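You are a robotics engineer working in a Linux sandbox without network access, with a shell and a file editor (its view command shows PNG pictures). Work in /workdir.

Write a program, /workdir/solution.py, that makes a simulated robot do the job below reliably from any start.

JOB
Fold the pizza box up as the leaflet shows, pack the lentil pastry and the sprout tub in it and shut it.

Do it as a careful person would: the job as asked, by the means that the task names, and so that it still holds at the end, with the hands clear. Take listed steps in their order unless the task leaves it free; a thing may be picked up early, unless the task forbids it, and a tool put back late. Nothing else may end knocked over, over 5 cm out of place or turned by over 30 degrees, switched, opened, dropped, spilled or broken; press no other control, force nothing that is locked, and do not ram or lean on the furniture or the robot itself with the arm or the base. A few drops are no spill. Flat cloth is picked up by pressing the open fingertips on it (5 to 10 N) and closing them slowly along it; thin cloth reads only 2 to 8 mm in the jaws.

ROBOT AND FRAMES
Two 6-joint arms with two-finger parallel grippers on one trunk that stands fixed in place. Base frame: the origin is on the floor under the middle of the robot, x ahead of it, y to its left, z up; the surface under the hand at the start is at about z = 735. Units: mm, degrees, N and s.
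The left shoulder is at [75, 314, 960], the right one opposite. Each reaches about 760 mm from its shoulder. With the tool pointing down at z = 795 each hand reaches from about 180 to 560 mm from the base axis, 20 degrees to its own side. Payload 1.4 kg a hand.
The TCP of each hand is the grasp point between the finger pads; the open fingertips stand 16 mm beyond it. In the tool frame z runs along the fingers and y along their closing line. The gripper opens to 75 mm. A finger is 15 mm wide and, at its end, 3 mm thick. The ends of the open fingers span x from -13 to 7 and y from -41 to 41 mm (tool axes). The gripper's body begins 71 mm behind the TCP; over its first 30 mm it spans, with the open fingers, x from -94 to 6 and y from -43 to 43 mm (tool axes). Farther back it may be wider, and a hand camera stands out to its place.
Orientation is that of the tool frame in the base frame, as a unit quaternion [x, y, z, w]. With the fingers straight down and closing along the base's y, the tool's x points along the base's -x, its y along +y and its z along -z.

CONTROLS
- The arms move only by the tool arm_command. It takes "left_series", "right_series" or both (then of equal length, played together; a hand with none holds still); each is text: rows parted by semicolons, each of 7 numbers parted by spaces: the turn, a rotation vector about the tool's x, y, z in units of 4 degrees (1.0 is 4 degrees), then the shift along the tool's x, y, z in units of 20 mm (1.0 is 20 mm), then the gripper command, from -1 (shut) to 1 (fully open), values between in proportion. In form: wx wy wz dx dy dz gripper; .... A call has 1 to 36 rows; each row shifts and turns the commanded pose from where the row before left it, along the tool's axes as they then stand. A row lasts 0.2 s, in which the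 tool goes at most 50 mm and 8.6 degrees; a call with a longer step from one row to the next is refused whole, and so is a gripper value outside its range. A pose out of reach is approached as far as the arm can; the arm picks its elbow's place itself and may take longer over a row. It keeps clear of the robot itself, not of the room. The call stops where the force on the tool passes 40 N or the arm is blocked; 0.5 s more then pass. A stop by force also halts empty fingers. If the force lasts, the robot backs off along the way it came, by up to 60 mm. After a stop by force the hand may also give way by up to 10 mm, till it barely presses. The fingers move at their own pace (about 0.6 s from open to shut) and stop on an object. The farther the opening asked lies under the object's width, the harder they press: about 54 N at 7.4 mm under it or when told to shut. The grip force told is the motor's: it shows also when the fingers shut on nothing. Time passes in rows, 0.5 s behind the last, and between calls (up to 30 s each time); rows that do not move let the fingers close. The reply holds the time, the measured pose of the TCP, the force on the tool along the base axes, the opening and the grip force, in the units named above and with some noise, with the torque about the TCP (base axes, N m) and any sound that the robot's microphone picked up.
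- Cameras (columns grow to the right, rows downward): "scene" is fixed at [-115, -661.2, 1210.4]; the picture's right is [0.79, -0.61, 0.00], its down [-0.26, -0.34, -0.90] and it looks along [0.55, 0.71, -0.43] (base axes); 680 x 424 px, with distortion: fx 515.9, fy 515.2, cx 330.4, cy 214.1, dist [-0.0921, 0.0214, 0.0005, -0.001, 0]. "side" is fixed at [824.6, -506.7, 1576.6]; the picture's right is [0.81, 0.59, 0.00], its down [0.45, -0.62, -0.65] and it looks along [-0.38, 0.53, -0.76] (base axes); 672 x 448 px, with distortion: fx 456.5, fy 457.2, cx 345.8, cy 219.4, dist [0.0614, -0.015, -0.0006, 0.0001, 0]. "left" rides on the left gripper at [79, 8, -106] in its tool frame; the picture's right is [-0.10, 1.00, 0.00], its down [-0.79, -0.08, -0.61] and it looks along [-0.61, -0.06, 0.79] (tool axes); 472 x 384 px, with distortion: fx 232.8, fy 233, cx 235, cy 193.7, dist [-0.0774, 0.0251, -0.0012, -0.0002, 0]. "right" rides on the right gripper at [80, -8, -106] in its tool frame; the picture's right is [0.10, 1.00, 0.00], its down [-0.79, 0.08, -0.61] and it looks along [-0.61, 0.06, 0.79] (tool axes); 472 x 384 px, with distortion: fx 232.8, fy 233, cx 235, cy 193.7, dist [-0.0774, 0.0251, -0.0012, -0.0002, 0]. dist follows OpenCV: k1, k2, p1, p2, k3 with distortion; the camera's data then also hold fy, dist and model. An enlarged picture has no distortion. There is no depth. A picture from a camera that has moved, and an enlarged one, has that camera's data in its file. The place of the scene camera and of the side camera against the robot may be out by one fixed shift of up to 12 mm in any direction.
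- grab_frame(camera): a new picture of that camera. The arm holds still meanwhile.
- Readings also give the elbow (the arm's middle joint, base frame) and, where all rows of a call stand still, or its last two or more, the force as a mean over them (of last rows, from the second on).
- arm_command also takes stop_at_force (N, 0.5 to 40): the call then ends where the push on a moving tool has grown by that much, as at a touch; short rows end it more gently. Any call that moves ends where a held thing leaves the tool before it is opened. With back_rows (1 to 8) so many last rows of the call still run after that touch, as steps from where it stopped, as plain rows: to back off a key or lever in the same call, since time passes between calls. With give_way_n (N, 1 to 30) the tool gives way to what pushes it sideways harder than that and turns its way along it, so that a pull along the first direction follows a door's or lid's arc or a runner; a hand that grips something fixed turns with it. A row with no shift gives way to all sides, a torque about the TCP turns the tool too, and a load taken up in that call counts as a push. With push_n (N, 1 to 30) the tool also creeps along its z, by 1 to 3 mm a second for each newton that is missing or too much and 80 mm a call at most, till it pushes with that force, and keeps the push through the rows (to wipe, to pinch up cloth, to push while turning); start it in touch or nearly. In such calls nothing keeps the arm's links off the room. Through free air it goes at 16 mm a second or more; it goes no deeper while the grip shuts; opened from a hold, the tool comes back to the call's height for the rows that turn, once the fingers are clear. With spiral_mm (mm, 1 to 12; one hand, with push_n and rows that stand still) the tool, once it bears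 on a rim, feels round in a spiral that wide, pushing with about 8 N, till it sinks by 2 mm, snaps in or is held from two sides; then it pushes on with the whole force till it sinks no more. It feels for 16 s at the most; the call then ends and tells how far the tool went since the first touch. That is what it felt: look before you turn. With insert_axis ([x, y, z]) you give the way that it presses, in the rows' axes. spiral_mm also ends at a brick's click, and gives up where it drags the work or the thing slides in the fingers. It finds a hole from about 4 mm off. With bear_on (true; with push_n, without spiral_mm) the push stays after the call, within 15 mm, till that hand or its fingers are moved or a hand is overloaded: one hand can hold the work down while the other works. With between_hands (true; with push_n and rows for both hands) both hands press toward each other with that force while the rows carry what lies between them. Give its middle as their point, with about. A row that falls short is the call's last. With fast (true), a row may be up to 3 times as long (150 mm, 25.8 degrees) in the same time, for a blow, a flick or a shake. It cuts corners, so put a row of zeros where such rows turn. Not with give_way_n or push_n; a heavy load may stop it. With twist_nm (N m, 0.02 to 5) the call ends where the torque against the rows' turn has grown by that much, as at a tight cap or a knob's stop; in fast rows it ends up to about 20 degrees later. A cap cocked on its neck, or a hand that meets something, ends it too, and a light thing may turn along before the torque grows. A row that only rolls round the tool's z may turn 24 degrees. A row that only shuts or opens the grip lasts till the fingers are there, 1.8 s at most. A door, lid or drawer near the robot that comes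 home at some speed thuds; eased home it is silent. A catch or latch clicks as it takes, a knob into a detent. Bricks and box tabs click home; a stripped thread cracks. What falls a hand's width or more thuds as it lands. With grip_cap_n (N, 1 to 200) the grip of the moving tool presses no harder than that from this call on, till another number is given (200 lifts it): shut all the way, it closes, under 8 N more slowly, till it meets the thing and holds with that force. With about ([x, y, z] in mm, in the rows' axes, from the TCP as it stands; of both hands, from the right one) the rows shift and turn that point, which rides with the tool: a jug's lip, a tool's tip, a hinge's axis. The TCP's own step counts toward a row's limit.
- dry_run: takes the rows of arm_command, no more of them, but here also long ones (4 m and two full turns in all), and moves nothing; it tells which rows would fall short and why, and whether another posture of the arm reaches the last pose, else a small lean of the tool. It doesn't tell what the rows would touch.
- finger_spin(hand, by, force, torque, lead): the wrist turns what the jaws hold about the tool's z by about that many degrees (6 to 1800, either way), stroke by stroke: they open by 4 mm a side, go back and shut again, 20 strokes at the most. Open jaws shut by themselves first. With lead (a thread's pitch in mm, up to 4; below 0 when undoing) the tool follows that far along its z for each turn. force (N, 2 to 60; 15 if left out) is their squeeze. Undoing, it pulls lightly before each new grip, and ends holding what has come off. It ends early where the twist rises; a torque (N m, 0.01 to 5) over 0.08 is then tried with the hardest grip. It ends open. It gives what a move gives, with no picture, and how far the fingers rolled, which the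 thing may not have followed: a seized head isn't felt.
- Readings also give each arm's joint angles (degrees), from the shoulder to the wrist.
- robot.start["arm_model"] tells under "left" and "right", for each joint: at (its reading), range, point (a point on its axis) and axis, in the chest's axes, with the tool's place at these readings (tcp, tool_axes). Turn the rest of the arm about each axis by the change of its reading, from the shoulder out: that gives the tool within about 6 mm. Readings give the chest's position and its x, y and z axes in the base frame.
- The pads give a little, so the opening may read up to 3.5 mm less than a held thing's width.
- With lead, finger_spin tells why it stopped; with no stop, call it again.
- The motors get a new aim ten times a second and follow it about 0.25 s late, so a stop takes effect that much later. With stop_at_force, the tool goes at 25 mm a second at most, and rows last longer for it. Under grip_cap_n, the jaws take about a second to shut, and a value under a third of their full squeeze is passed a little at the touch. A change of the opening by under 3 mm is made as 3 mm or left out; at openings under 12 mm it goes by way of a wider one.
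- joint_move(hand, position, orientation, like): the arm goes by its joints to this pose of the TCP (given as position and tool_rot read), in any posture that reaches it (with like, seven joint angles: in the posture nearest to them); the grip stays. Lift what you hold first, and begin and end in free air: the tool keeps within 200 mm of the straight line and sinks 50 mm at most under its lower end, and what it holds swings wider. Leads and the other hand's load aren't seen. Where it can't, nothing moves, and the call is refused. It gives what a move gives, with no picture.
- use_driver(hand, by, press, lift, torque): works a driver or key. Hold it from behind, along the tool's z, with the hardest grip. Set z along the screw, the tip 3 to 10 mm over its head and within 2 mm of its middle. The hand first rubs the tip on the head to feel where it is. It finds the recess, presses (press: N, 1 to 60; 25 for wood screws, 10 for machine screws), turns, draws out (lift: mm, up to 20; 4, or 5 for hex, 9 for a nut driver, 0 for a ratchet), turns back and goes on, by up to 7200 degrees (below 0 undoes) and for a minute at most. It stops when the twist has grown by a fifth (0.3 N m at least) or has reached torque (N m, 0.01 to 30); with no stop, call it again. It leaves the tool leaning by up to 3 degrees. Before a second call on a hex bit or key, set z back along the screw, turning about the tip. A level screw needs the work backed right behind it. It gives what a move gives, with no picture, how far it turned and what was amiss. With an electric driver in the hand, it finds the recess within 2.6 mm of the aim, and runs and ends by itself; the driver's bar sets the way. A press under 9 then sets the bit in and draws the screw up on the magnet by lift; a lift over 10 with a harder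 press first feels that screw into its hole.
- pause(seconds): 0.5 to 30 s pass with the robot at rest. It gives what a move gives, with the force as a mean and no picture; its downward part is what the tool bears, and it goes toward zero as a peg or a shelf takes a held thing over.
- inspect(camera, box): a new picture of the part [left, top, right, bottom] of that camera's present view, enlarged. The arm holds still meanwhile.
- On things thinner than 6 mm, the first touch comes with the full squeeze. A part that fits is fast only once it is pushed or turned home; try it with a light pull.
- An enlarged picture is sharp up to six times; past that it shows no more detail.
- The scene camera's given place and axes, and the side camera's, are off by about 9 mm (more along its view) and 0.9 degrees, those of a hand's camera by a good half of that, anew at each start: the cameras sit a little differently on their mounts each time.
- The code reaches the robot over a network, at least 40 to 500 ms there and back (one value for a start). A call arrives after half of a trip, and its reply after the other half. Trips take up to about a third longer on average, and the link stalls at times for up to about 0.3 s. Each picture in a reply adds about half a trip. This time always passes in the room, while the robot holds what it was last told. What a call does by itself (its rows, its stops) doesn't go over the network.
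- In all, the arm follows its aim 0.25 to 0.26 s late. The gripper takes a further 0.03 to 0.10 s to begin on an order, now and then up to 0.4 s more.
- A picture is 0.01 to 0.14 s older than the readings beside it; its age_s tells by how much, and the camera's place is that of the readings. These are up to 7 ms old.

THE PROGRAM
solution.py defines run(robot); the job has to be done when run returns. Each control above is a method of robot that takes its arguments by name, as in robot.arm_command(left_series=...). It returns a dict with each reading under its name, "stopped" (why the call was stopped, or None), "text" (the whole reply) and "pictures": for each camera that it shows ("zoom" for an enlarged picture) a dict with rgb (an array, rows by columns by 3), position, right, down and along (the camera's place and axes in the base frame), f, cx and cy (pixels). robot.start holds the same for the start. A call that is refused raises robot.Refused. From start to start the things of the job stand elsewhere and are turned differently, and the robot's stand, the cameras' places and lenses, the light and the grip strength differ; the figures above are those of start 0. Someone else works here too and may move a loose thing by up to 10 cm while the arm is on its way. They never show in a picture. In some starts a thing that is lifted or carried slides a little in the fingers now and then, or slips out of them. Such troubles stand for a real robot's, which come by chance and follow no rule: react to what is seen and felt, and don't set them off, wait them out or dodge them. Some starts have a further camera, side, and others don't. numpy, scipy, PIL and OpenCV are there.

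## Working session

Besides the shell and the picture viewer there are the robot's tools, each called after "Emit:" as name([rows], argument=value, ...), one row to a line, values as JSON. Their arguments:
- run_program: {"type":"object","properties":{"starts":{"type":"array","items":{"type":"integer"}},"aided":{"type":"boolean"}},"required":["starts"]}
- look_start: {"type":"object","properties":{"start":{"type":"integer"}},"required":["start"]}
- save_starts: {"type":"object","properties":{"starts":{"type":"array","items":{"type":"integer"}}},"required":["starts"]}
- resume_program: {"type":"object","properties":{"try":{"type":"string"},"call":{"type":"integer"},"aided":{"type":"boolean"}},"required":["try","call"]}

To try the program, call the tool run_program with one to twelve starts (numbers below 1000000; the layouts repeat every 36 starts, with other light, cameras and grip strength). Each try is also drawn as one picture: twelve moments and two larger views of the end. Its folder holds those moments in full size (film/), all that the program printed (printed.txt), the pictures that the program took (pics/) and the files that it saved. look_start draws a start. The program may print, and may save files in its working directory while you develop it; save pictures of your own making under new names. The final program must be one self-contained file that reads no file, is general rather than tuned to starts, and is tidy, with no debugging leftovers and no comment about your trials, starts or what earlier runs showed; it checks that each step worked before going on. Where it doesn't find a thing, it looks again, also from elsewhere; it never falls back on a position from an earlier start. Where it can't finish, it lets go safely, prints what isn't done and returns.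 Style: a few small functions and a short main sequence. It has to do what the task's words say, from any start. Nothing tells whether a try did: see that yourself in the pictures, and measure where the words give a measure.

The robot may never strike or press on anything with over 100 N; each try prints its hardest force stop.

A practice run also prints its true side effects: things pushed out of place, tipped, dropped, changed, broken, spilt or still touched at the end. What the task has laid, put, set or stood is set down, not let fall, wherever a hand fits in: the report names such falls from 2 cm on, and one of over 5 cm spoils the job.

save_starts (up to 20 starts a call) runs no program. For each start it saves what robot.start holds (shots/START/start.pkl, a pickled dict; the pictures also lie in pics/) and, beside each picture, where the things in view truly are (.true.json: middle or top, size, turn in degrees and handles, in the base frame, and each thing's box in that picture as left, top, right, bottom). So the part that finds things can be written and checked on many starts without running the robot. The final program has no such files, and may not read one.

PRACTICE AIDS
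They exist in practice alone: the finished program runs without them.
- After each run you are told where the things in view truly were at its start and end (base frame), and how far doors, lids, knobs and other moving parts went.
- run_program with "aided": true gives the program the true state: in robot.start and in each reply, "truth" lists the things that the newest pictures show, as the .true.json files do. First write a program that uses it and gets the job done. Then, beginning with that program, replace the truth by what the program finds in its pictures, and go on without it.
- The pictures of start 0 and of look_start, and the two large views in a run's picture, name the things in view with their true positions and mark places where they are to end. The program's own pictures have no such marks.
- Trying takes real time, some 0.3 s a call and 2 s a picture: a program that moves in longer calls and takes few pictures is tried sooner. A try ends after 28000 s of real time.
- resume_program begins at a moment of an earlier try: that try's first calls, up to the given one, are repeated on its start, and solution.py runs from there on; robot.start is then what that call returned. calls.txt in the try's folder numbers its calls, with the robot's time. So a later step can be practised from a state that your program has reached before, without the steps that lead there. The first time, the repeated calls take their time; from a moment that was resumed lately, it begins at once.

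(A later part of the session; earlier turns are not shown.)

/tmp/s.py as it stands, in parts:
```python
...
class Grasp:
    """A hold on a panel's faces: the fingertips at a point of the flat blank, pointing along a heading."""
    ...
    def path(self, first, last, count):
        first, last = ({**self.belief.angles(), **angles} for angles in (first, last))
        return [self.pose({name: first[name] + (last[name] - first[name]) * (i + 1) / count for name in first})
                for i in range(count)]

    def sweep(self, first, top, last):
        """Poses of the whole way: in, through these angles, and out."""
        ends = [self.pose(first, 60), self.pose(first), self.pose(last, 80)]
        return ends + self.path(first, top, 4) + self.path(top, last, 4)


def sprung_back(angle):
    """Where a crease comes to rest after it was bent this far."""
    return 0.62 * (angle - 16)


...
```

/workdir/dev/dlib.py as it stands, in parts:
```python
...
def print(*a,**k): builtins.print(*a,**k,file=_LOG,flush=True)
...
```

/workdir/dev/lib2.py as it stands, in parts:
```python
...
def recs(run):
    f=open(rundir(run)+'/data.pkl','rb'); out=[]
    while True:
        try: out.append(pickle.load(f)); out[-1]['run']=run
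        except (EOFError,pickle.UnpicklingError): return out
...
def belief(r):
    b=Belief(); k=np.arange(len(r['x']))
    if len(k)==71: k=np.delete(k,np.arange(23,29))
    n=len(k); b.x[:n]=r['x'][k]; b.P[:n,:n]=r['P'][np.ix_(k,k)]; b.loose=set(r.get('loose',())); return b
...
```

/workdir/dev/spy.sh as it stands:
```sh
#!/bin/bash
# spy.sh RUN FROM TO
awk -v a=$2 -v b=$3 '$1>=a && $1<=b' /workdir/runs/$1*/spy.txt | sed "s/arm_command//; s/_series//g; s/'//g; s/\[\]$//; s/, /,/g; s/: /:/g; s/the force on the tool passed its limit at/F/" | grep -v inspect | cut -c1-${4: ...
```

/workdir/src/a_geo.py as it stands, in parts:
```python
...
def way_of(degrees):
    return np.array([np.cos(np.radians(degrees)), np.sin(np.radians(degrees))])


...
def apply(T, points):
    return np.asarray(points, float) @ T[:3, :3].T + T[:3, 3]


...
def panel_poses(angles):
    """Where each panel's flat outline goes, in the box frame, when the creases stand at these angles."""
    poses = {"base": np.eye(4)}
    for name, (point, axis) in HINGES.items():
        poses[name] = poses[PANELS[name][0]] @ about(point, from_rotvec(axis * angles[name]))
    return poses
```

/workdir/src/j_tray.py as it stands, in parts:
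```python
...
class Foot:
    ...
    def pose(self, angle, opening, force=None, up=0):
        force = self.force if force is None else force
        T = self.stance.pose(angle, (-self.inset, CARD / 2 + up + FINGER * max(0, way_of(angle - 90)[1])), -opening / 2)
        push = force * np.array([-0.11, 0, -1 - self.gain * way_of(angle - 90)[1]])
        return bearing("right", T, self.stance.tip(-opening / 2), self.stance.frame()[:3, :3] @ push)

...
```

```bash
cd /workdir && cat src/a_geo.py src/c_belief.py; cat dev/dlib.py dev/mk.sh dev/go.sh dev/from.py
```

```text
"""Fold a pizza box from its flat blank, pack a lentil pastry and a sprout tub in it, and shut it.

A model of the hinged blank is fitted to the cameras' pictures. That tells where the box lies, how each crease stands
and how far the arms' readings are off. Every fold is checked in new pictures and repeated till it holds.
"""
import copy
from collections import namedtuple
from contextlib import suppress
from itertools import product

import cv2
import numpy as np
from scipy import ndimage
from scipy.spatial.transform import Rotation

X, Y, Z = np.eye(3)
DOWN = np.diag([-1.0, 1, -1])
TABLE = 735.0
HANDS = ("left", "right")
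OTHER = {"left": "right", "right": "left"}


# ---------------------------------------------------------------- geometry

def unit(v):
    v = np.asarray(v, float)
    return v / np.linalg.norm(v, axis=-1, keepdims=True)


def way_of(degrees):
    return np.array([np.cos(np.radians(degrees)), np.sin(np.radians(degrees))])


def heading_of(v):
    return np.degrees(np.arctan2(v[1], v[0]))


def from_rotvec(degrees):
    return cv2.Rodrigues(np.radians(degrees))[0]


def turn(axis, degrees):
    return from_rotvec(unit(axis) * degrees)


def rotvec(R):
    return np.degrees(Rotation.from_matrix(R).as_rotvec())


def pose(R=np.eye(3), p=(0, 0, 0)):
    T = np.eye(4)
    T[:3, :3], T[:3, 3] = R, p
    return T


def on_table(x, y, yaw):
    return pose(turn(Z, yaw), (x, y, TABLE))


def inv(T):
    return pose(T[:3, :3].T, -T[:3, :3].T @ T[:3, 3])


def apply(T, points):
    return np.asarray(points, float) @ T[:3, :3].T + T[:3, 3]


def about(point, R):
    return pose(R, point - R @ np.asarray(point, float))


# ---------------------------------------------------------------- the blank
# Box frame: origin under the middle of the base, x to the far side wall, y to the front wall.

CARD = 2.8
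SIDE_X, END_Y, EAR_Y, WALL = 86.5, 91.5, 88.3, 48.2
WING_X, LID, FLAP = 82.0, 173.0, 39.8
NEAR, FAR = -1, 1
SIDE = {NEAR: "near", FAR: "far"}
FRONT, BACK = 1, -1
END = {FRONT: "front", BACK: "back"}


def blank_panels():
    """name -> parent, a point on its crease, the way it extends from there, its flat outline."""
    def both(half):
        return half + [(-x, y) for x, y in half[::-1]]

    top, lid = END_Y + WALL, -END_Y - WALL
    panels = {
        "base": (None, (0, 0), Y, both([(SIDE_X, -END_Y), (SIDE_X, END_Y)])),
        "front": ("base", (0, END_Y), Y, both([(87.7, END_Y), (87.7, top)])),
        "top": ("front", (0, top), Y, both([(84.3, top), (84.3, 146.4)])),
        "inner": ("top", (0, 146.4), Y, both([(84.3, 146.4), (81.5, 191.7), (66, 191.7), (63.5, 194.3),
                                              (33, 194.3), (30.5, 191.7)])),
        "back": ("base", (0, -END_Y), -Y, both([(87.3, -END_Y), (87.3, lid)])),
        "lid": ("back", (0, lid), -Y, both([(83.3, lid), (83.3, lid - LID)])),
        "flap": ("lid", (0, lid - LID), -Y, both([(77, lid - LID), (65.5, lid - LID - FLAP)])),
    }
    for s, side in SIDE.items():
        def mirrored(outline):
            return [(s * x, y) for x, y in outline]

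        edge = SIDE_X + WALL
        panels[side] = ("base", (s * SIDE_X, 0), s * X,
                        mirrored([(SIDE_X, -EAR_Y), (edge, -EAR_Y), (edge, EAR_Y), (SIDE_X, EAR_Y)]))
        for e, tip in ((FRONT, 147.2), (BACK, 142.7)):
            outline = [(132.7, EAR_Y), (132.7, tip - 20), (122.5, tip), (90.2, tip), (90.2, EAR_Y)]
            panels[f"{side} {END[e]} ear"] = (side, (0, e * EAR_Y), e * Y, mirrored([(x, e * y) for x, y in outline]))
        panels[f"{side} wing"] = ("lid", (s * WING_X, 0), s * X, mirrored([
            (WING_X, -305.5), (122.2, -290.7), (122.2, -189.6), (114.5, -174), (106.5, -161.5), (98.5, -153),
            (89.5, -147.3), (WING_X, -146)]))
    return panels


PANELS = blank_panels()
CREASES = [name for name in PANELS if name != "base"]
HINGES = {name: (np.array([*PANELS[name][1], CARD / 2]), np.cross(PANELS[name][2], Z)) for name in CREASES}


def panel_poses(angles):
    """Where each panel's flat outline goes, in the box frame, when the creases stand at these angles."""
    poses = {"base": np.eye(4)}
    for name, (point, axis) in HINGES.items():
        poses[name] = poses[PANELS[name][0]] @ about(point, from_rotvec(axis * angles[name]))
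    return poses


# ---------------------------------------------------------------- what is known, and how well

# How far off, in mm and degrees: the scene camera, a hand from one move to the next, and a hand where it waits.
SCENE, SLACK, PARK = (np.repeat(spread, 3) for spread in ((9, 0.8), (1, 0.3), (4, 0.6)))


def nudge(x):
    return pose(from_rotvec(x[3:]), x[:3])


class Belief:
    """A Kalman filter over the box, its creases, the arms' reading errors and the cameras' mounts."""

    def __init__(self):
        spreads = {"box": [200, 200, 30], "creases": [0.05] * len(CREASES), "scene": SCENE}
        for hand in HANDS:
            spreads[hand + " joints"] = [1.2, 1.5, 2, 3, 2, 3]
            spreads[hand + " base"] = [10, 8, 8]
            spreads[hand + " slack"] = SLACK
            spreads[hand + " mount"] = [5, 4, 5, 0.5, 0.5, 0.5]
        spreads.update({hand + " park": PARK for hand in HANDS})
        ends = np.cumsum([len(s) for s in spreads.values()])
        self.at = {name: np.arange(end - len(s), end) for (name, s), end in zip(spreads.items(), ends)}
        self.at.update({name: self.at["creases"][i:i + 1] for i, name in enumerate(CREASES)})
        self.loose = set()  # the creases that have been worked and are not held by anything
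        self.x = np.zeros(ends[-1])
        self.x[self.at["box"]] = 450, -130, 0  # the middle of what the arms reach
        self.P = np.diag(np.concatenate(list(spreads.values())) ** 2.0)

    def __getitem__(self, name):
        return self.x[self.at[name]]

    def expect(self, name, value, spread):
        """Forget what was known of this part and take it to be `value`, give or take `spread`."""
        i = self.at[name]
        self.x[i] = value
        self.P[i, :] = self.P[:, i] = 0
        self.P[i, i] = np.square(spread)

    def loosen(self, name, spread):
        i = self.at[name]
        self.P[i, i] += np.square(spread)

    def shift(self, name, value, spread):
        """This part has moved to about `value`."""
        self.x[self.at[name]] = value
        self.loosen(name, spread)

    def forget_slack(self):
        for hand in HANDS:
            self.expect(hand + " slack", 0, SLACK)

    def box(self):
        return on_table(*self["box"])

    def angle(self, crease):
        return self[crease][0]

    def angles(self):
        return dict(zip(CREASES, self["creases"]))

    def loose_angles(self):
        return {name: self.angle(name) for name in CREASES if name in self.loose}

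    def corners(self):
        """The corners of all panels in the base frame."""
        poses = panel_poses(self.angles())
        return np.concatenate([apply(self.box() @ poses[name], np.pad(panel[3], ((0, 0), (0, 1))))
                               for name, panel in PANELS.items()])

    def tool(self, hand, read):
        """Where the tool truly is when it reads like this."""
        q = arm_joints(hand, read)[0]
        T = arm_frames(hand, q + self[hand + " joints"])[-1]
        slack = self[hand + " slack"]
        return pose(from_rotvec(slack[3:]) @ T[:3, :3], T[:3, 3] + self[hand + " base"] + slack[:3])

    def reading(self, hand, tool):
        """What the tool has to read to be truly at this pose, and the room to the joints' limits there."""
        slack = self[hand + " slack"]
        T = pose(from_rotvec(-slack[3:]) @ tool[:3, :3], tool[:3, 3] - self[hand + " base"] - slack[:3])
        q, room = arm_joints(hand, T)
        read = arm_frames(hand, q - self[hand + " joints"])[-1]
        return read, min(room, arm_joints(hand, read)[1])

    def camera(self, view):
        if view.name not in HANDS:
            return view.pose @ nudge(self[view.name])
        at = self.tool(view.name, view.pose @ inv(MOUNT[view.name])) @ self.mount(view.name)
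        return at @ nudge(self[view.name + " park"]) if view.parked else at

    def mount(self, hand):
        return MOUNT[hand] @ nudge(self[hand + " mount"])

    def slopes(self, f, names):
        """The slopes of f() along the named parts of the state."""
        here = f()
        J = np.zeros((len(here), len(self.x)))
        for i in np.concatenate([self.at[name] for name in names]):
            self.x[i] += 0.01
            J[:, i] = (f() - here) / 0.01
            self.x[i] -= 0.01
        return J

    def correct(self, f, names, measured, noise):
        """Take in a measurement of f(), which depends on the named parts of the state."""
        x0 = self.x.copy()
        for _ in range(4):
            J = self.slopes(f, names)
            K = self.P @ J.T @ np.linalg.inv(J @ self.P @ J.T + np.eye(len(J)) * noise ** 2)
            self.x = x0 + K @ (measured - f() + J @ (self.x - x0))
        P = self.P - K @ J @ self.P
        self.P = (P + P.T) / 2

# ---- development helpers
import pickle, builtins, time, base64, zlib
np.set_printoptions(precision=1,suppress=True,linewidth=200)
_LOG=open('log.txt','w')
def print(*a,**k): builtins.print(*a,**k,file=_LOG,flush=True)
NAMES={'pizza box right side':'near','pizza box left side':'far','pizza box right front ear':'near front ear','pizza box left front ear':'far front ear','pizza box right back ear':'near back ear','pizza box left back ear':'far back ear','pizza box front wall':'front','pizza box wall top':'top','pizza box inner wall':'inner','pizza box back wall':'back','pizza box lid':'lid','pizza box lid flap':'flap','pizza box right lid wing':'near wing','pizza box left lid wing':'far wing'}
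SHORT={k:''.join(w[0] for w in k.split()).upper() if ' ' in k else k for k in NAMES.values()}
CALL0=0; FIRST=0; LASTSTEP=9; AID=True
class Spy:
    def __init__(s,robot):
        s.r=robot; s.start=robot.start; s.Refused=robot.Refused; s.n=0; s.npic=0; s.f=open('spy.txt','w'); s.data=open('data.pkl','wb'); s.T={}; s.take(robot.start); s.last={}; s.tag=''
    def take(s,r): s.T.update({t['name']:t for t in r.get('truth') or []})
    def truth(s):
        b=s.T.get('pizza box')
        return b and np.array([b['centre'][0],b['centre'][1],(b['yaw']%360)-180]),{NAMES[k]:t['now'] for k,t in s.T.items() if k in NAMES}
    def __getattr__(s,name):
        def f(**kw):
            s.n+=1; r=getattr(s.r,name)(**kw); s.take(r); s.npic+=name in ('grab_frame','inspect')
            keep=[l for l in r['text'].split('\n') if l and not l.startswith(('chest','left_','right_','t:','left joints','right joints','stops so far'))]
            builtins.print(s.n+CALL0,s.tag,name,{k:(v.count(';')+1 if k.endswith('series') else v) for k,v in kw.items()},r.get('t'),[(h[0],r[h+'_position'],r[h+'_force'],r[h+'_opening']) for h in HANDS if h+'_series' in kw],keep if name not in ('grab_frame','inspect') else '',file=s.f,flush=True)
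            if name in ('arm_command','pause') and keep: print('  #',s.n+CALL0,' | '.join(keep).replace('the force on the tool passed its limit at','F').replace(' (the readings are from after the stop)','')[:130])
            return r
        return f
def fmt(v): return '['+','.join('%.0f'%x for x in v)+']'
def changes(rig):
    s=rig.robot; box,A=s.truth(); out=[]
    if box is None: return ''
    if np.abs(box-s.last.get('box',0)).max()>=2.5: out.append(fmt(box)); s.last['box']=box
    for k in CREASES:
        if k in A and abs(A[k]-s.last.get(k,0))>=2.5: out.append('%s:%.0f'%(SHORT[k],A[k])); s.last[k]=A[k]
    return ' '.join(out)
def record(rig,kind,views,**more):
    pickle.dump(dict(kind=kind,tag=rig.robot.tag,call=rig.robot.n+CALL0,x=rig.belief.x.copy(),P=rig.belief.P.copy(),loose=set(rig.belief.loose),views=[(v.name,v.npic,v.tools,v.parked) for v in views],truth=rig.robot.truth(),things={k:t for k,t in rig.robot.T.items() if not k.startswith('pizza')},**more),rig.robot.data); rig.robot.data.flush()
def _picture(self,camera,box=None,parked=False,_old=Rig.picture):
    v=_old(self,camera,box,parked); v.npic=self.robot.npic; v.tools={h:tool_pose(self.now,h) for h in HANDS}; self.robot.view=v; return v
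Rig.picture=_picture
def _attempt(rig,action,*d,_old=attempt):
    rig.robot.tag=action.__name__+''.join(' %s'%(x.name[-6:] if isinstance(x,Food) else x) for x in d[:1] if action is not drag); tag=rig.robot.tag; r=_old(rig,action,*d); rig.robot.tag=tag; return r
attempt=_attempt
def _refit(belief,views,expected,_old=refit):
    rig=RIG; record(rig,'survey',views,expected=expected); t0=time.process_time(); q=_old(belief,views,expected); box,A=rig.robot.truth(); t0=time.process_time()-t0
    if box is None: print(rig.robot.tag,'q%.0f'%(q*100),fmt(belief['box']),*['%s:%.0f'%(SHORT[k],belief.angle(k)) for k in expected]); return q
    e=belief['box']-box-rig.__dict__.get('off',0)
    bad=['%s=%.0f'%(SHORT[k],belief.angle(k)) for k,a in A.items() if abs(belief.angle(k)-a)>(5 if k not in('top','inner','flap') and 'ear' not in k else 12)]
    print(rig.robot.tag.replace('raise_','r').replace('fold_',''),changes(rig),*(['q%.0f'%(q*100)] if q<.7 else []),*(['e'+fmt(e)] if np.abs(e*(1,1,2)).max()>4 else []),*bad,*(['%.0fs'%t0] if t0>12 else [])); return q
refit=_refit
def _align(belief,view,radius,_old=align):
    record(RIG,'align',[view],radius=radius); q=_old(belief,view,radius); RIG.robot.qs.append(q); return q
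align=_align
def _calibrate(rig,_old=calibrate):
    rig.robot.qs=[]
    try: _old(rig)
    finally:
        box=rig.robot.truth()[0]; rig.off=0*rig.belief['box'] if box is None else rig.belief['box']-box
        print('cal %.0f'%(100*min(rig.robot.qs or [0])),'off',fmt(rig.off),changes(rig))
_calibrate.__name__='calibrate'; calibrate=_calibrate
def _spot(rig,food,_old=spot_food):
    q,p=_old(rig,food); record(rig,'food',[rig.robot.view],food=food.name,found=p); t=rig.robot.T.get(food.name)
    if q>.4 and t:
        e=p-[*t['centre'][:2],t['yaw']]-rig.off*(1,1,0); e[2]=0 if food is TUB else (e[2]+90)%180-90
        if np.abs(e).max()>15 or q<.58: print(food.name[-6:],'q%.0f'%(q*100),'e'+fmt(e))
    return q,p
spot_food=_spot
def _edge(rig,_old=table_edge):
    e=_old(rig); record(rig,'edge',[rig.robot.view]); print('edge',e); return e
table_edge=_edge
def save(rig,name):
    lens={c:dict(position=v.pose[:3,3],right=v.pose[:3,0],down=v.pose[:3,1],along=v.pose[:3,2],f=v.focal[0],fy=v.focal[1],cx=v.centre[0],cy=v.centre[1],dist=v.dist,size=v.size) for c,v in rig.lenses.items()}
    extra={k:v for k,v in rig.__dict__.items() if k not in ('robot','now','belief','lenses')}
    pickle.dump((rig.belief.x,rig.belief.P,extra,lens,rig.robot.T,rig.robot.last,rig.belief.loose),open(name+'.pkl','wb')); open('saved.txt','a').write(f'SAVED {name} call {rig.robot.n+CALL0}\n')
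def begin(robot):
    global RIG
    spy=Spy(robot)
    if 'STATE' in globals():
        lens=pickle.loads(zlib.decompress(base64.b64decode(STATE)))[3]
        spy.start={**spy.start,'pictures':{c:{**d,'rgb':np.zeros((d['size'][1],d['size'][0],3),np.uint8)} for c,d in lens.items()}}
    RIG=rig=Rig(spy)
    if 'STATE' in globals():
        rig.belief.x,rig.belief.P,extra,lens,rig.robot.T,rig.robot.last,rig.belief.loose=pickle.loads(zlib.decompress(base64.b64decode(STATE))); rig.__dict__.update(extra)
    if globals().get('MOCK'): mocked(rig)
    return rig
def mocked(rig):
    G=globals(); mf={}
    def fb(rig): rig.belief.expect('box',rig.robot.truth()[0],1)
    def rf(belief,views,expected):
        belief.loose.update(expected)
        for k,v in expected.items(): belief.expect(k,v,1)
        return 1
    def sf(rig,food): t=rig.robot.T[food.name]; return 1,np.array(mf.get(food.name,(*t['centre'][:2],t['yaw'])))
    def move_food(rig,food,place,goal,*a,_old=G['move_food']): _old(rig,food,place,goal,*a); mf[food.name]=goal
    G.update(table_edge=lambda rig:(look_at(rig,370,250),min(314,rig.robot.truth()[0][0]-195))[1],find_box=fb,refit=rf,align=lambda *a:1,find_mount=lambda *a:1,spot_food=sf,move_food=move_food)
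def run(robot):
    rig=begin(robot); t0=time.time()
    try:
        for k,(_,step) in enumerate(STEPS):
            if FIRST<=k<=LASTSTEP:
                if all(attempt(rig,step) is None for _ in range(2)): print('STOPPED'); return
                save(rig,'s%d'%(k+1))
        print('DONE',rig.robot.n,'calls','t',rig.now['t'],'real %.0f'%(time.time()-t0))
    except Exception as e:
        if globals().get('MOCK'): raise
        import traceback; print('FAILED',repr(e),[f.name for f in traceback.extract_tb(e.__traceback__)][1:])
#!/bin/bash
cd /workdir; cat src/[a-y]_*.py dev/dlib.py "$@" > solution.py; python3 -m py_compile solution.py
#!/bin/bash
# go.sh START files... : build and check in the mock
cd /workdir; n=$1; shift; dev/mk.sh "$@" && python3 dev/mock.py $n 2>&1 | tail -4
FIRST=1; LASTSTEP=1
```

```bash
cd /workdir && ls runs/088_start2006 runs/088_start2006/pics | head -50; cat runs/088_start2006/printed.txt | head -40; cat solution.py | head -50; dev/spy.sh 085_start2006 520 545 260; cat src/b_kin.py
```

```text
runs/088_start2006:
calls.txt
film
film.png
pics
printed.txt
solution.py

runs/088_start2006/pics:
590_right.json
590_right.png
591_scene.json
591_scene.png
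[('pizza box right lid wing', 0.5, [309.0, -156.0, 814.0]), ('pizza box lid flap', 0.5, [388.0, -259.0, 876.0]), ('pizza box lid', 8.4, [408.0, -177.0, 812.0])]
def run(robot):
    r=robot.grab_frame(camera='right')
    r=robot.grab_frame(camera='scene')
    print([(t['name'],t.get('now'),t['centre']) for t in r.get('truth',[]) if 'lid' in t['name'] or 'back wall' in t['name']])
522 fold_wing -1  {left:1} 839.3 [(l,[354.4,179.5,1015.8],[-0.3,0.8,-1.8],75.0)] 
523 fold_wing -1  {left:16} 843.1 [(l,[377.6,29.5,825.4],[3.5,-2.5,-1.0],36.1)] 
524 fold_wing -1  {left:5} 844.8 [(l,[378.6,28.2,776.4],[-1.4,1.4,1.4],36.1)] 
525 fold_wing -1  {left:2} 846.0 [(l,[378.5,28.9,775.5],[-2.1,1.7,0.2],8.7)] 
526 fold_wing -1  {left:10} 848.6 [(l,[473.4,94.6,775.6],[-5.0,2.2,1.1],8.7)] 
527 fold_wing -1  {left:1} 849.6 [(l,[472.8,93.0,775.5],[-1.0,1.8,0.4],8.7)] 
528 fold_wing -1  {right:1} 850.5 [(r,[360.5,-318.5,989.9],[-2.6,1.7,-0.9],75.0)] 
529 fold_wing -1  {right:6} 852.3 [(r,[367.2,-301.9,1031.0],[2.2,0.1,0.2],75.0)] 
532 fold_wing -1  {right:1} 853.6 [(r,[367.2,-301.9,1031.0],[1.5,-1.3,0.6],75.0)] 
533 fold_wing -1  {right:25} 859.3 [(r,[282.5,-240.7,908.4],[-0.6,0.1,2.1],49.9)] 
534 fold_wing -1  {right:1} 860.1 [(r,[284.7,-241.9,909.1],[-0.7,1.5,0.0],49.9)] 
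535 fold_wing -1  {right:6} 862.3 [(r,[298.9,-212.5,860.9],[0.4,-2.7,2.2],49.9)] 
536 fold_wing -1  {right:1} 863.1 [(r,[299.3,-208.9,862.0],[-1.6,-7.4,5.3],49.9)] 
537 fold_wing -1  {right:1} 863.9 [(r,[299.9,-206.5,863.2],[-5.6,-6.4,6.0],49.9)] 
538 fold_wing -1  {right:1} 864.7 [(r,[300.4,-205.1,863.2],[-3.0,-7.4,6.8],49.9)] 
539 fold_wing -1  {right:3} 866.3 [(r,[308.1,-196.2,870.5],[-1.7,-0.1,0.4],0.0)] 
540 fold_wing -1  {left:6,grip_cap_n:200} 868.1 [(l,[471.7,93.7,834.6],[-4.7,1.1,-0.1],28.8)] 
541 fold_wing -1  {right:6,grip_cap_n:200} 869.9 [(r,[299.5,-215.8,927.9],[-0.5,2.2,-2.8],0.0)] 
542 fold_wing -1  {left:5} 871.5 [(l,[468.7,98.0,970.8],[-2.1,0.9,-2.9],28.8)] 
543 fold_wing -1  {left:12} 874.6 [(l,[369.1,190.2,1032.6],[-0.8,-1.9,-0.6],75.0)] 
544 fold_wing -1  {left:1} 875.4 [(l,[367.4,189.5,1036.8],[1.1,-0.8,-0.4],75.0)] 
545 fold_wing -1  {right:2} 876.4 [(r,[300.7,-216.0,980.2],[0.1,1.1,-2.5],0.0)] 


# ---------------------------------------------------------------- the arms' geometry

LIMITS = np.array([[-148, 173], [-88, 118], [2, 175], [-88, 88], [2, 178], [-118, 118]], float)
UPPER_ARM, FOREARM, WRIST, TCP = 264.0, np.array([-60.0, 0, 245]), 74.0, np.array([44.0, 0, 166.3])
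STIFFNESS = np.array([3500, 6200, 6200, 400, 280, 150])  # N mm per degree
OPEN = 75.0
MOUNT = {"left": pose(turn(Z, 95.6) @ turn(X, -37.74), (79.5, 7.8, -107.4)),
         "right": pose(turn(Z, 84.4) @ turn(X, -37.74), (79.5, -7.8, -105.8))}


def arm_base(hand):
    sign = 1 if hand == "right" else -1
    return sign, np.array([60.0, -300 * sign, 960])


def arm_frames(hand, q):
    """The frames of the six joints and of the tool."""
    sign, base = arm_base(hand)
    links = [pose(turn(Z, sign * q[0]), base), pose(turn(Y, q[1]), 20 * X), pose(turn(Y, q[2]), UPPER_ARM * Z),
             pose(turn(Y, q[3]), FOREARM), pose(turn(X, sign * (q[4] - 90)), WRIST * Z),
             pose(turn(Z, sign * q[5])), pose(p=TCP)]
    for i in range(1, len(links)):
        links[i] = links[i - 1] @ links[i]
    return links


def arm_joints(hand, tool):
    """The joint angles for a tool pose, and the room (degrees) left to their limits: below 0 is out of reach."""
    sign, base = arm_base(hand)
    wrist = apply(tool, -TCP) - base
    heading = heading_of(wrist)
    R = turn(Z, -heading) @ tool[:3, :3]
    pitch, lean, roll = np.arctan2(R[0, 2], R[2, 2]), -np.arcsin(np.clip(R[1, 2], -1, 1)), np.arctan2(R[1, 0], R[1, 1])
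    out, up = np.hypot(*wrist[:2]) - 20 - WRIST * np.sin(pitch), wrist[2] - WRIST * np.cos(pitch)
    fore = np.linalg.norm(FOREARM)
    cosine = (out ** 2 + up ** 2 - UPPER_ARM ** 2 - fore ** 2) / (2 * UPPER_ARM * fore)
    bend = np.arccos(np.clip(cosine, -1, 1))
    shoulder = np.arctan2(out, up) - np.arctan2(fore * np.sin(bend), UPPER_ARM + fore * np.cos(bend))
    elbow = bend + np.arctan2(-FOREARM[0], FOREARM[2])
    q = np.degrees([0, shoulder, elbow, pitch % (2 * np.pi) - shoulder - elbow, sign * lean, sign * roll])
    q += [sign * heading, 0, 0, 0, 90, 0]
    stretch = (0.97 - cosine) * 100
    return q, min((q - LIMITS[:, 0]).min(), (LIMITS[:, 1] - q).min(), stretch)


def tool_pose(reply, hand):
    return pose(Rotation.from_quat(reply[hand + "_tool_rot"]).as_matrix(), reply[hand + "_position"])


def bearing(hand, T, point, force):
    """The pose to tell the soft arm so that it stands at T and pushes with this force at that point of the tool."""
    q = arm_joints(hand, T)[0]
    levers = [apply(arm_frames(hand, q + d * 0.01)[-1], point) - apply(T, point) for d in np.eye(6)]
    return arm_frames(hand, q + np.degrees(np.dot(levers, force) / 0.01) / STIFFNESS)[-1]
```

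View /workdir/runs/088_start2006/pics/590_right.png

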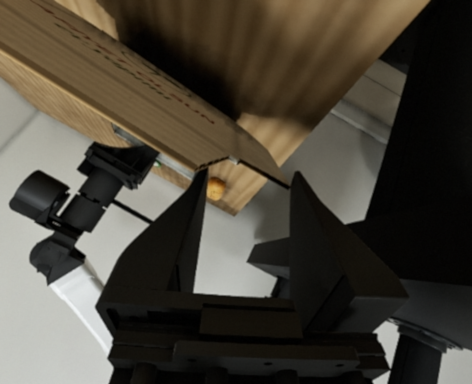

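View /workdir/runs/088_start2006/pics/591_scene.png

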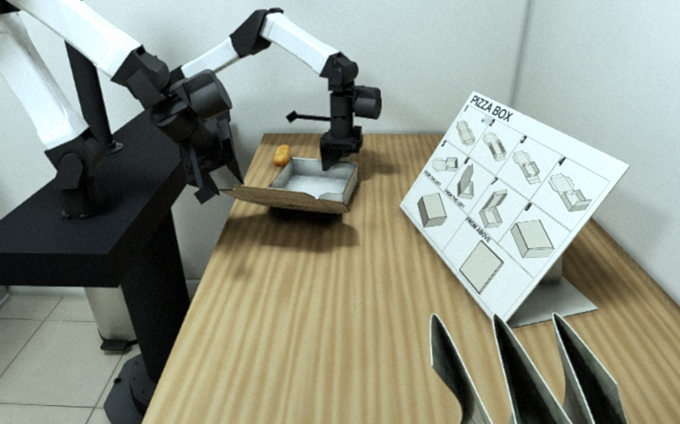

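```bash
cd /workdir && cat dev/lib2.py; cat dev/y5.py; cat dev/st2.py; cat dev/warn.sh
```

```text
import pickle,re,json,glob,os,numpy as np
from PIL import Image
exec(''.join(open(f).read() for f in sorted(glob.glob('/workdir/src/[a-y]_*.py'))))
np.set_printoptions(precision=1,suppress=True,linewidth=200)
SHORT={k:''.join(w[0] for w in k.split()).upper() if ' ' in k else k for k in CREASES}
def rundir(run): return glob.glob(f'/workdir/runs/{run}*')[0]
def recs(run):
    f=open(rundir(run)+'/data.pkl','rb'); out=[]
    while True:
        try: out.append(pickle.load(f)); out[-1]['run']=run
        except (EOFError,pickle.UnpicklingError): return out
_P={}
def pics(run):
    if run not in _P: _P[run]=sorted((f for f in glob.glob(rundir(run)+'/pics/*.png') if not os.path.basename(f).startswith('000_')),key=lambda f:int(os.path.basename(f).split('_')[0]))
    return _P[run]
def load(f):
    d=json.load(open(f[:-4]+'.json')); d['rgb']=np.array(Image.open(f).convert('RGB')); return d
def views(r):
    out=[]
    for name,k,tools,*parked in r['views']:
        if name=='side': continue
        f=pics(r['run'])[k-1]; v=View(name,load(f),parked[0] if parked else r['kind']=='survey'); v.tools=tools; v.file=f; out.append(v)
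    return out
def belief(r):
    b=Belief(); k=np.arange(len(r['x']))
    if len(k)==71: k=np.delete(k,np.arange(23,29))
    n=len(k); b.x[:n]=r['x'][k]; b.P[:n,:n]=r['P'][np.ix_(k,k)]; b.loose=set(r.get('loose',())); return b
def truthed(r):
    b=belief(r); b.expect('box',r['truth'][0],[.5,.5,.4])
    for k,v in r['truth'][1].items(): b.expect(k,v,.5)
    return b
def sheet(ims,cols,w,out='m.png'):
    ims=[Image.fromarray(np.uint8(np.clip(i,0,255))) for i in ims]
    ims=[i.resize((int(i.width*min(w/i.width,w*.8/i.height)),int(i.height*min(w/i.width,w*.8/i.height))),Image.LANCZOS) for i in ims]
    rows=[ims[k:k+cols] for k in range(0,len(ims),cols)]; H=[max(i.height for i in r) for r in rows]
    W=Image.new('RGB',(w*cols,sum(H)))
    for j,r in enumerate(rows):
        for k,i in enumerate(r): W.paste(i,(w*k,sum(H[:j])))
    W.save('/workdir/dev/'+out)

def draw(b,v,col=None):
    e=Edges(v,seen_by(b,v),b.angles()); im=np.uint8(np.clip(v.rgb,0,255)).copy(); im=cv2.resize(im,None,fx=2,fy=2); s=e.steps(1.5)[1].max(1)
    for p,q,g in zip(e.uv,s,e.sign): cv2.circle(im,tuple(np.round((p+.25)*2).astype(int)),2,(0,0,255) if np.isnan(q) else (255,0,0) if q<.12 else (0,200,0) if g>0 else (0,255,255),-1)
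    return im
def qual(b,v): 
    a=judge(b,[v])(b.angles()); return '%d/%d'%(a.sum(),len(a))
def state(run,key):
    d=pickle.load(open(f'/tmp/st_{run}.pkl','rb'))[key]; b=Belief(); b.__dict__.update(d[0] if isinstance(d,tuple) else d); return (b,d[1]) if isinstance(d,tuple) else b
import sys; sys.path.insert(0,'/workdir/dev')
from lib2 import *
R=[r for r in recs('085_start2006') if r['kind']=='survey' and r['tag'].startswith('fold_wing -1')]
ims=[]
for r in R[:2]:
    b=belief(r); V=views(r); refit(b,V,r['expected']); print({SHORT[k]:round(b.angle(k)) for k in ('back','lid','flap','near wing','far wing')},[qual(b,v) for v in V])
    ims+=[draw(b,v) for v in V]+[np.zeros((10,10,3))]*(3-len(V))
sheet(ims,3,560)
"""st2.py RUN CALL : state after the last survey at or before that call"""
import sys,base64,zlib,os
os.chdir('/workdir/dev'); sys.path.insert(0,'.')
from lib2 import *
run=sys.argv[1]; r=[r for r in recs(run) if r['kind']=='survey' and r['call']<=int(sys.argv[2])][-1]
b=belief(r); V=views(r); q=refit(b,V,r['expected'])
lens={}
for c in ('scene','right','left'):
    d=load(rundir(run)+f'/pics/000_{c}.png'); d['size']=np.array(d.pop('rgb').shape[1::-1]); lens[c]=d
if r['truth'][0] is None: r['truth']=(b['box'],{})
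T=dict(r['things']); T['pizza box']=dict(centre=[*r['truth'][0][:2],736],yaw=r['truth'][0][2]+180)
extra=dict(edge=250.,aim=V[0].tools,opening=dict(left=75.,right=75.),top=b.corners()[:,2].max(),clicks=2*int(b.angle('front')>85),off=b['box']-r['truth'][0])
blob=pickle.dumps((b.x,b.P,extra,lens,T,{},b.loose))
open('state.py','w').write(f"STATE={base64.b64encode(zlib.compress(blob))!r}\nCALL0={r['call']}\n"); print(rundir(run),'call',r['call'],r['tag'],'q %.2f'%q)
#!/bin/bash
# warn.sh RUN : short digest of the dev logs of a batch
cd /workdir; for d in runs/$1*; do echo "== $(basename $d | cut -c10-) front x$(grep -c '^raise_front q' $d/log.txt) minq $(grep -o ' q[0-9]*' $d/log.txt | tr -d ' q' | sort -n | head -1): $(grep -v ' q[0-9]\|heard: click, click$\|^DONE' $d/log.txt | sed 's/ off \[.*//; s/out of reach, approached as far as the arm can.*/OOR/; s/; the commanded.*//' | cut -c1-75 | uniq -c | sed 's/^ *1 //' | head -14 | tr '\n' '|')"; done
```

```bash
cd /workdir && cat > dev/y6.py <<'EOF'
import sys; sys.path.insert(0,'/workdir/dev')
from lib2 import *
class R0: pass
for d in sorted(glob.glob('/workdir/runs/085*')+glob.glob('/workdir/runs/082*')):
    run=os.path.basename(d)
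    R=[r for r in recs(run) if r['kind']=='survey']
    for side in (-1,1):
        rr=[r for r in R if r['tag'].startswith('fold_wing %d'%side)]
        if not rr: continue
        r=rr[0]; b=belief(r)
        rig=Rig.__new__(Rig); rig.belief=b
        name,angles=SIDE[side]+' wing',b.angles()
        top = {name: 162, "back": {NEAR: 60, FAR: 85}[side] - angles["lid"]}
        last = {name: sprung_back(162), "back": 45}
        def plan(slant, ahead):
            grasp = Grasp(rig.belief, name, (side * 112, -276), 90 + side * slant, side)
            first = {name: angles[name] + ahead, "back": angles["back"] - 9 * way_of(ahead)[1]}
            room=rig.room("right", grasp.sweep(first, top, last))
            return min(room, 10) - ahead / 15 - slant / 5, grasp, first,slant,ahead,room
        P=[plan(*c) for c in product((10,15,20),range(0,61,15))]
        _,grasp,first,slant,ahead,room=max(P,key=lambda p:p[0])
        W=b.box()@panel_poses(angles)[name]
        T=inv(W)@grasp.pose(first)
        s=''
        for op in (50,75):
            s+=' op%d'%op
            for f in (-1,1):
                pts=apply(T,[(x,f*op/2,16) for x in (-7.5,7.5)])
                s+=' '+str(np.round(np.c_[np.abs(pts[:,0])-82,pts[:,2]-1.4]).astype(int).tolist())
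        print(run[9:],side,'back %.0f lid %.0f'%(angles['back'],angles['lid']),'slant',slant,'ahead',ahead,'room %.0f'%room,'| rooms',[round(max(p[5] for p in P if p[4]==a)) for a in range(0,61,15)],s if side<0 else '')
EOF
python3 dev/y6.py
```

```text
1305 -1 back 36 lid 3 slant 20 ahead 60 room 11 | rooms [-53, -39, -18, 6, 11]  op50 [[-3, 20], [-10, 7]] [[40, -5], [33, -18]] op75 [[-14, 26], [-21, 13]] [[51, -11], [44, -24]]
1305 1 back 38 lid 3 slant 10 ahead 0 room 22 | rooms [22, 22, 22, 22, 23] 
1529 -1 back 35 lid 6 slant 15 ahead 60 room 12 | rooms [-51, -36, -13, 11, 18]  op50 [[-3, 20], [-10, 7]] [[40, -5], [33, -18]] op75 [[-14, 26], [-21, 13]] [[51, -11], [44, -24]]
1529 1 back 35 lid 6 slant 10 ahead 0 room 22 | rooms [22, 22, 23, 25, 25] 
1566 -1 back 34 lid 7 slant 15 ahead 60 room 15 | rooms [-50, -34, -12, 11, 18]  op50 [[-3, 20], [-10, 7]] [[40, -5], [33, -18]] op75 [[-14, 26], [-21, 13]] [[51, -11], [44, -24]]
1566 1 back 34 lid 6 slant 10 ahead 0 room 25 | rooms [25, 25, 25, 26, 26] 
1604 -1 back 38 lid 4 slant 15 ahead 60 room 13 | rooms [-47, -33, -9, 12, 18]  op50 [[-3, 20], [-10, 7]] [[40, -5], [33, -18]] op75 [[-14, 26], [-21, 13]] [[51, -11], [44, -24]]
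1604 1 back 33 lid 8 slant 10 ahead 0 room 21 | rooms [21, 21, 23, 23, 23] 
1641 -1 back 35 lid 7 slant 15 ahead 60 room 17 | rooms [-41, -30, -10, 13, 17]  op50 [[-3, 20], [-10, 7]] [[40, -5], [33, -18]] op75 [[-14, 26], [-21, 13]] [[51, -11], [44, -24]]
1641 1 back 34 lid 6 slant 10 ahead 0 room 23 | rooms [23, 23, 23, 26, 26] 
1678 -1 back 36 lid 7 slant 10 ahead 60 room 9 | rooms [-38, -29, -8, 13, 18]  op50 [[-3, 20], [-10, 7]] [[40, -5], [33, -18]] op75 [[-14, 26], [-21, 13]] [[51, -11], [44, -24]]
1678 1 back 35 lid 6 slant 10 ahead 0 room 23 | rooms [23, 23, 23, 23, 23] 
1715 -1 back 36 lid 1 slant 20 ahead 60 room 15 | rooms [-46, -40, -24, 2, 15]  op50 [[-3, 20], [-10, 7]] [[40, -5], [33, -18]] op75 [[-14, 26], [-21, 13]] [[51, -11], [44, -24]]
1715 1 back 37 lid -1 slant 10 ahead 0 room 23 | rooms [23, 23, 23, 25, 26] 
1789 -1 back 37 lid -0 slant 20 ahead 60 room 12 | rooms [-50, -40, -23, 3, 12]  op50 [[-3, 19], [-10, 7]] [[40, -5], [33, -18]] op75 [[-14, 26], [-21, 13]] [[51, -11], [44, -24]]
1789 1 back 37 lid -1 slant 10 ahead 0 room 21 | rooms [21, 21, 21, 23, 25] 
1752 -1 back 35 lid 8 slant 15 ahead 60 room 18 | rooms [-43, -29, -9, 12, 19]  op50 [[-3, 20], [-10, 7]] [[40, -5], [33, -18]] op75 [[-14, 26], [-21, 13]] [[51, -11], [44, -24]]
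1752 1 back 35 lid 6 slant 10 ahead 0 room 25 | rooms [25, 25, 25, 26, 26] 
1937 -1 back 36 lid 6 slant 15 ahead 60 room 18 | rooms [-39, -29, -9, 14, 18]  op50 [[-3, 20], [-10, 7]] [[40, -5], [33, -18]] op75 [[-14, 26], [-21, 13]] [[51, -11], [44, -24]]
1937 1 back 35 lid 6 slant 10 ahead 0 room 23 | rooms [23, 23, 23, 25, 25] 
2006 -1 back 36 lid 7 slant 10 ahead 60 room 11 | rooms [-36, -27, -6, 13, 20]  op50 [[-3, 20], [-10, 7]] [[40, -5], [33, -18]] op75 [[-14, 26], [-21, 13]] [[51, -11], [44, -24]]
2006 1 back 25 lid 7 slant 10 ahead 0 room 23 | rooms [23, 23, 23, 23, 23] 
2043 -1 back 36 lid 1 slant 20 ahead 60 room 14 | rooms [-48, -39, -21, 4, 14]  op50 [[-3, 20], [-10, 7]] [[40, -5], [33, -18]] op75 [[-14, 26], [-21, 13]] [[51, -11], [44, -24]]
2043 1 back 38 lid -1 slant 10 ahead 0 room 22 | rooms [22, 22, 22, 25, 27] 
2080 -1 back 37 lid -0 slant 20 ahead 60 room 14 | rooms [-43, -40, -23, 3, 14]  op50 [[-3, 19], [-10, 7]] [[40, -5], [33, -18]] op75 [[-14, 26], [-21, 13]] [[51, -11], [44, -24]]
2080 1 back 38 lid -2 slant 10 ahead 0 room 25 | rooms [25, 25, 25, 26, 27] 
2117 -1 back 36 lid -1 slant 20 ahead 60 room 14 | rooms [-44, -40, -25, 1, 14]  op50 [[-3, 19], [-10, 7]] [[40, -5], [33, -18]] op75 [[-14, 26], [-21, 13]] [[51, -11], [44, -24]]
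2117 1 back 37 lid -1 slant 10 ahead 0 room 24 | rooms [24, 24, 24, 25, 26] 
2154 -1 back 38 lid 4 slant 15 ahead 60 room 15 | rooms [-49, -34, -11, 11, 18]  op50 [[-3, 20], [-10, 7]] [[40, -5], [33, -18]] op75 [[-14, 26], [-21, 13]] [[51, -11], [44, -24]]
2154 1 back 38 lid 2 slant 10 ahead 0 room 25 | rooms [25, 25, 25, 27, 27] 
2193 -1 back 37 lid -1 slant 20 ahead 60 room 13 | rooms [-44, -40, -24, 1, 13]  op50 [[-3, 19], [-10, 7]] [[40, -5], [33, -18]] op75 [[-14, 26], [-21, 13]] [[51, -11], [44, -24]]
2193 1 back 38 lid -2 slant 10 ahead 0 room 24 | rooms [24, 24, 24, 27, 28] 
2230 -1 back 32 lid 12 slant 10 ahead 60 room 10 | rooms [-36, -27, -6, 14, 19]  op50 [[-3, 20], [-10, 7]] [[40, -5], [33, -18]] op75 [[-14, 26], [-21, 13]] [[51, -11], [44, -24]]
2230 1 back 28 lid 13 slant 10 ahead 0 room 21 | rooms [21, 21, 21, 21, 21] 
2267 -1 back 39 lid 4 slant 10 ahead 60 room 10 | rooms [-39, -26, -6, 12, 19]  op50 [[-3, 20], [-10, 7]] [[40, -5], [33, -18]] op75 [[-14, 26], [-21, 13]] [[51, -11], [44, -24]]
2267 1 back 35 lid 7 slant 10 ahead 0 room 25 | rooms [25, 25, 25, 26, 26] 
```

```bash
cd /workdir && cat src/e_fit.py
```

```text
# ---------------------------------------------------------------- fitting the box to pictures

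FINGERTIPS = np.array([[5.7, -40.0, 16.5], [5.7, 40.0, 16.5]])
CLEAR_STEP = 0.12
FAR_FIT = 16, 12, 8, 5, 3, 2, 2  # how far, in mm, each round of a fit looks for the edges


def seen_by(belief, view):
    """The box's pose in the camera's frame."""
    return inv(belief.camera(view)) @ belief.box()


def edge_slopes(belief, view):
    """The edges that a picture should show, and how many mm they move sideways along each part of the state."""
    seen = seen_by(belief, view)
    edges = Edges(view, seen, belief.angles())

    def moved():
        D = inv(seen) @ seen_by(belief, view)
        return np.r_[D[:3, 3], np.radians(rotvec(D[:3, :3]))]

    J = np.c_[edges.aside, np.cross(edges.points, edges.aside)] @ belief.slopes(moved, view.parts)
    for name, (point, axis) in HINGES.items():
        swing = np.cross(edges.poses[name][:3, :3] @ axis, edges.points - apply(edges.poses[name], point))
        J[:, belief.at[name][0]] = np.radians(dot(swing, edges.aside)) * CARRIED[name][edges.index]
    return edges, J


def edge_misses(belief, view, reach):
    """How many mm the picture's edges lie beside the believed ones, and the slopes of those."""
    edges, J = edge_slopes(belief, view)
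    offsets, steps = edges.steps(reach)
    steps = np.nan_to_num(steps)
    k = np.clip(np.argmax(steps * np.exp(-0.5 * (offsets / reach) ** 2), 1), 1, len(offsets) - 2)
    a, b, c = (steps[np.arange(len(k)), k + d] for d in (-1, 0, 1))
    miss = offsets[k] + 0.5 * np.clip(0.5 * (a - c) / np.minimum(a - 2 * b + c, -1e-6), -1, 1)
    return miss[b > CLEAR_STEP], J[b > CLEAR_STEP]


def clarity(steps):
    return np.clip(steps / CLEAR_STEP - 0.5, 0, 1)


def likely_slide(belief, views):
    """The small move of the box over the table that puts most of its edges on those of the pictures."""
    moves = np.array(list(product(range(-24, 25, 2), range(-24, 25, 2), range(-8, 9))))
    scores = -np.abs(moves) @ (0.5, 0.5, 1.5)
    for view in views:
        edges, J = edge_slopes(belief, view)
        found = ndimage.maximum_filter1d(clarity(np.nan_to_num(edges.steps(40)[1])), 9)
        columns = np.clip(np.int32(moves @ J[:, belief.at["box"]].T * 2 + 80.5), 0, 160)
        scores += found[np.arange(len(J)), columns].sum(1)
    return moves[scores.argmax()]


def fit(belief, views, reaches, jolt=0):
    """Correct the belief so that the card's edges lie on those of the pictures, beginning `jolt` away from it."""
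    x0, P0 = belief.x, belief.P
    belief.x = x0 + jolt
    for reach in reaches:
        miss, J = map(np.concatenate, zip(*(edge_misses(belief, view, reach) for view in views)))
        step = belief.x - x0
        miss += J @ step
        for k in range(8):
            scale = max(0.8, reach * 0.8 * 0.85 ** k)
            weight = 1 / (1 + ((miss - J @ step) / scale) ** 2) ** 2 / max(1.5, reach) ** 2
            P = np.linalg.solve(np.eye(len(x0)) + P0 @ (J.T * weight) @ J, P0)
            step = P @ J.T @ (weight * miss)
        belief.x, belief.P = x0 + step, (P + P.T) / 2


def judge(belief, views):
    """A function that tells of each edge that the pictures should show, from 0 to 1, how clearly it is there."""
    seen = [seen_by(belief, view) for view in views]

    def agreement(angles, chosen=None):
        found = []
        for view, T in zip(views, seen):
            offsets, steps = Edges(view, T, angles, chosen).steps(4)
            found.append((clarity(steps) * (1 - np.abs(offsets) / 5)).max(1))
        found = np.concatenate(found)
        return found[~np.isnan(found)]

    return agreement


def likeness(belief, views):
    """The share of the believed edges that the pictures bear out."""
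    found = judge(belief, views)(belief.angles())
    return found.sum() / (len(found) + 5)


def best_fit(belief, views, reaches, tries):
    """Fit from several beginnings, till one agrees well with the pictures, and keep the best."""
    x0, P0, fits = belief.x, belief.P, []
    jolts = np.random.default_rng(0).multivariate_normal(0 * x0, P0, tries - 1, check_valid="ignore")
    for jolt in [0, *jolts]:
        belief.x, belief.P = x0, P0
        fit(belief, views, reaches, jolt)
        fits.append((likeness(belief, views), belief.x, belief.P))
        if fits[-1][0] > 0.8:
            break
    share, belief.x, belief.P = max(fits, key=lambda found: found[0])
    return share


def carried_by(creases):
    return np.any([CARRIED[name] for name in creases] + [EDGE_PANEL < 0], 0)


def search_creases(belief, views, before):
    """The angles that suit the pictures best, of the creases that were worked since they stood as `before`."""
    agreement, likely = judge(belief, views), belief.angles()

    def best(angles, choices):
        chosen = carried_by(choices[0])
        return {**angles, **max(choices, key=lambda choice: (agreement({**angles, **choice}, chosen) - 0.5).sum()
                                - max(abs(angle - likely[name]) for name, angle in choice.items()) / 3)}

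    angles = likely
    if len(before) > 1:
        angles = best(likely, [{name: angle + share * (likely[name] - angle) for name, angle in before.items()}
                               for share in np.linspace(0, 1.1, 23)])
    for name in [name for name in CREASES if name in before] * min(2, len(before)):
        trials = np.arange(-30 if "ear" in name else -4, 96 if name in ("back", "lid", "front") else 110, 2)
        angles = best(angles, [{name: angle} for angle in [angles[name], *trials]])
    return list(angles.values())


def follow(belief, views, before):
    """Find where the box has slid and how its creases stand now; returns how well the pictures then agree."""
    belief.shift("box", belief["box"] + likely_slide(belief, views), [4, 4, 1.5])
    placed = copy.deepcopy(belief)
    fit(placed, views, (4, 3, 2))
    placed.shift("creases", belief["creases"], 0)
    angles = search_creases(placed, views, before)
    for each in (belief, placed):
        each.shift("creases", angles, 0)
    fit(belief, views, (5, 4, 3, 2, 2), placed.x - belief.x)
    return likeness(belief, views)


def refit(belief, views, expected):
    """Bring the belief up to date with these pictures; returns how well they then agree with it."""
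    before = {name: belief.angle(name) for name in expected}
    belief.loose.update(expected)
    for name in belief.loose:
        belief.shift(name, expected.get(name, belief.angle(name)), 4 if name in expected else 2)
    best = copy.deepcopy(belief)
    share = follow(best, views, before)
    for view in views:
        if share < 0.6:
            moved = copy.deepcopy(belief)
            moved.loosen("box", [100, 100, 15])
            locate(moved, view, 144, np.arange(-20, 21, 4))
            share, best = max((share + 0.001, best), (follow(moved, views, before), moved), key=lambda pair: pair[0])
    belief.x, belief.P = best.x, best.P
    belief.forget_slack()
    return share


def probes(belief, view):
    """Points in the box frame that should show white card, with 1, or the table round it, with -1."""
    eye, poses = inv(seen_by(belief, view))[:3, 3], np.array(list(panel_poses(belief.angles()).values()))
    grid = np.stack(np.meshgrid(np.arange(-400.0, 400, 16), np.arange(-600.0, 500, 16), [0]), -1)[:, :, 0]
    hits = card_hits(poses, eye, grid.reshape(-1, 3))
    up = (poses[:, 2, 2] * np.sign(dot(eye - poses[:, :3, 3], poses[:, :3, 2])))[hits.argmin(0)].reshape(grid.shape[:2])
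    beyond = hits.min(0).reshape(up.shape)
    card = np.isfinite(beyond)
    rim = ndimage.binary_dilation(card, iterations=2) & ~ndimage.binary_erosion(card, iterations=2)
    rim &= ~card | (up > -0.3)
    return (grid + unit(grid - eye) * np.where(card, beyond, 0)[..., None])[rim], np.where(card, 1, -1)[rim]


def locate(belief, view, radius, yaws):
    """Search the table for the card, and correct the belief by where the picture has it."""
    points, signs = probes(belief, view)
    to_camera, steps = inv(belief.camera(view)), np.arange(-radius, radius + 1, 12)
    places = belief["box"] + np.array(list(product(steps, steps, yaws)))

    def paleness(places):
        spots = np.array([apply(to_camera @ on_table(*place), points) for place in places])
        colour = view.colours(view.pixels(spots))
        return np.where(view.shows(spots) & (colour.max(-1) > 40), colour[..., 2] / (colour[..., 0] + 10), np.nan)

    wood, card = np.nanpercentile(np.append(paleness(places[::37]), WOOD), (15, 90))
    scores = [np.nansum(signs * np.clip((paleness(some) - wood) / (card - wood + 0.01) - 0.5, -0.3, 0.3), 1)
              for some in np.array_split(places, len(places) // 500 + 1)]
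    best = to_camera @ on_table(*places[np.concatenate(scores).argmax()])
    marks = np.array(list(product((-90, 90), (-140, 90), [0])))

    def bearings(seen):
        return unit(apply(seen, marks)).ravel()

    belief.correct(lambda: bearings(seen_by(belief, view)), view.parts, bearings(best),
                   12 / np.linalg.norm(best[:3, 3]))


def align(belief, view, radius):
    """Fit one picture whose camera is little known; where that fails, search this far round and fit again."""
    searched = copy.deepcopy(belief)
    share = best_fit(belief, [view], FAR_FIT, 3)
    if share < 0.8:
        locate(searched, view, radius, np.arange(-9, 10, 3))
        if best_fit(searched, [view], FAR_FIT, 20) > share:
            belief.x, belief.P = searched.x, searched.P
    share = likeness(belief, [view])
    belief.forget_slack()
    return share


def fingertip(grey, near, half):
    """The top of the dark finger that stands near this pixel, or None."""
    corner = np.maximum(np.round(near).astype(int) - half, 0)
    patch = grey[corner[1]:corner[1] + 2 * half, corner[0]:corner[0] + 2 * half]
    dark, light = np.percentile(patch, 3), np.median(patch[:half // 2])
    blobs = cv2.connectedComponents(np.uint8(patch < 0.6 * dark + 0.4 * light))[1]
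    finger = np.bincount(blobs[-1], minlength=2)[1:].argmax() + 1
    rows, columns = np.nonzero(blobs == finger)
    if light < dark + 35 or len(rows) < 20 or rows.min() == 0:
        return None
    return corner + (columns[rows < rows.min() + half / 12].mean(), rows.min() - 1)


def find_mount(belief, hand, views):
    """Learn how the hand's camera sits from the open fingertips, which alone are dark in all of these pictures."""
    def expected():
        return views[0].pixels(apply(inv(belief.mount(hand)), FINGERTIPS)).ravel()

    grey = np.max([view.rgb.mean(-1) for view in views], 0)
    tips = [fingertip(grey, near, 60) for near in expected().reshape(2, 2)]
    if any(tip is None for tip in tips):
        return False
    belief.correct(expected, [hand + " mount"], np.ravel(tips), 1.0)
    return True
```

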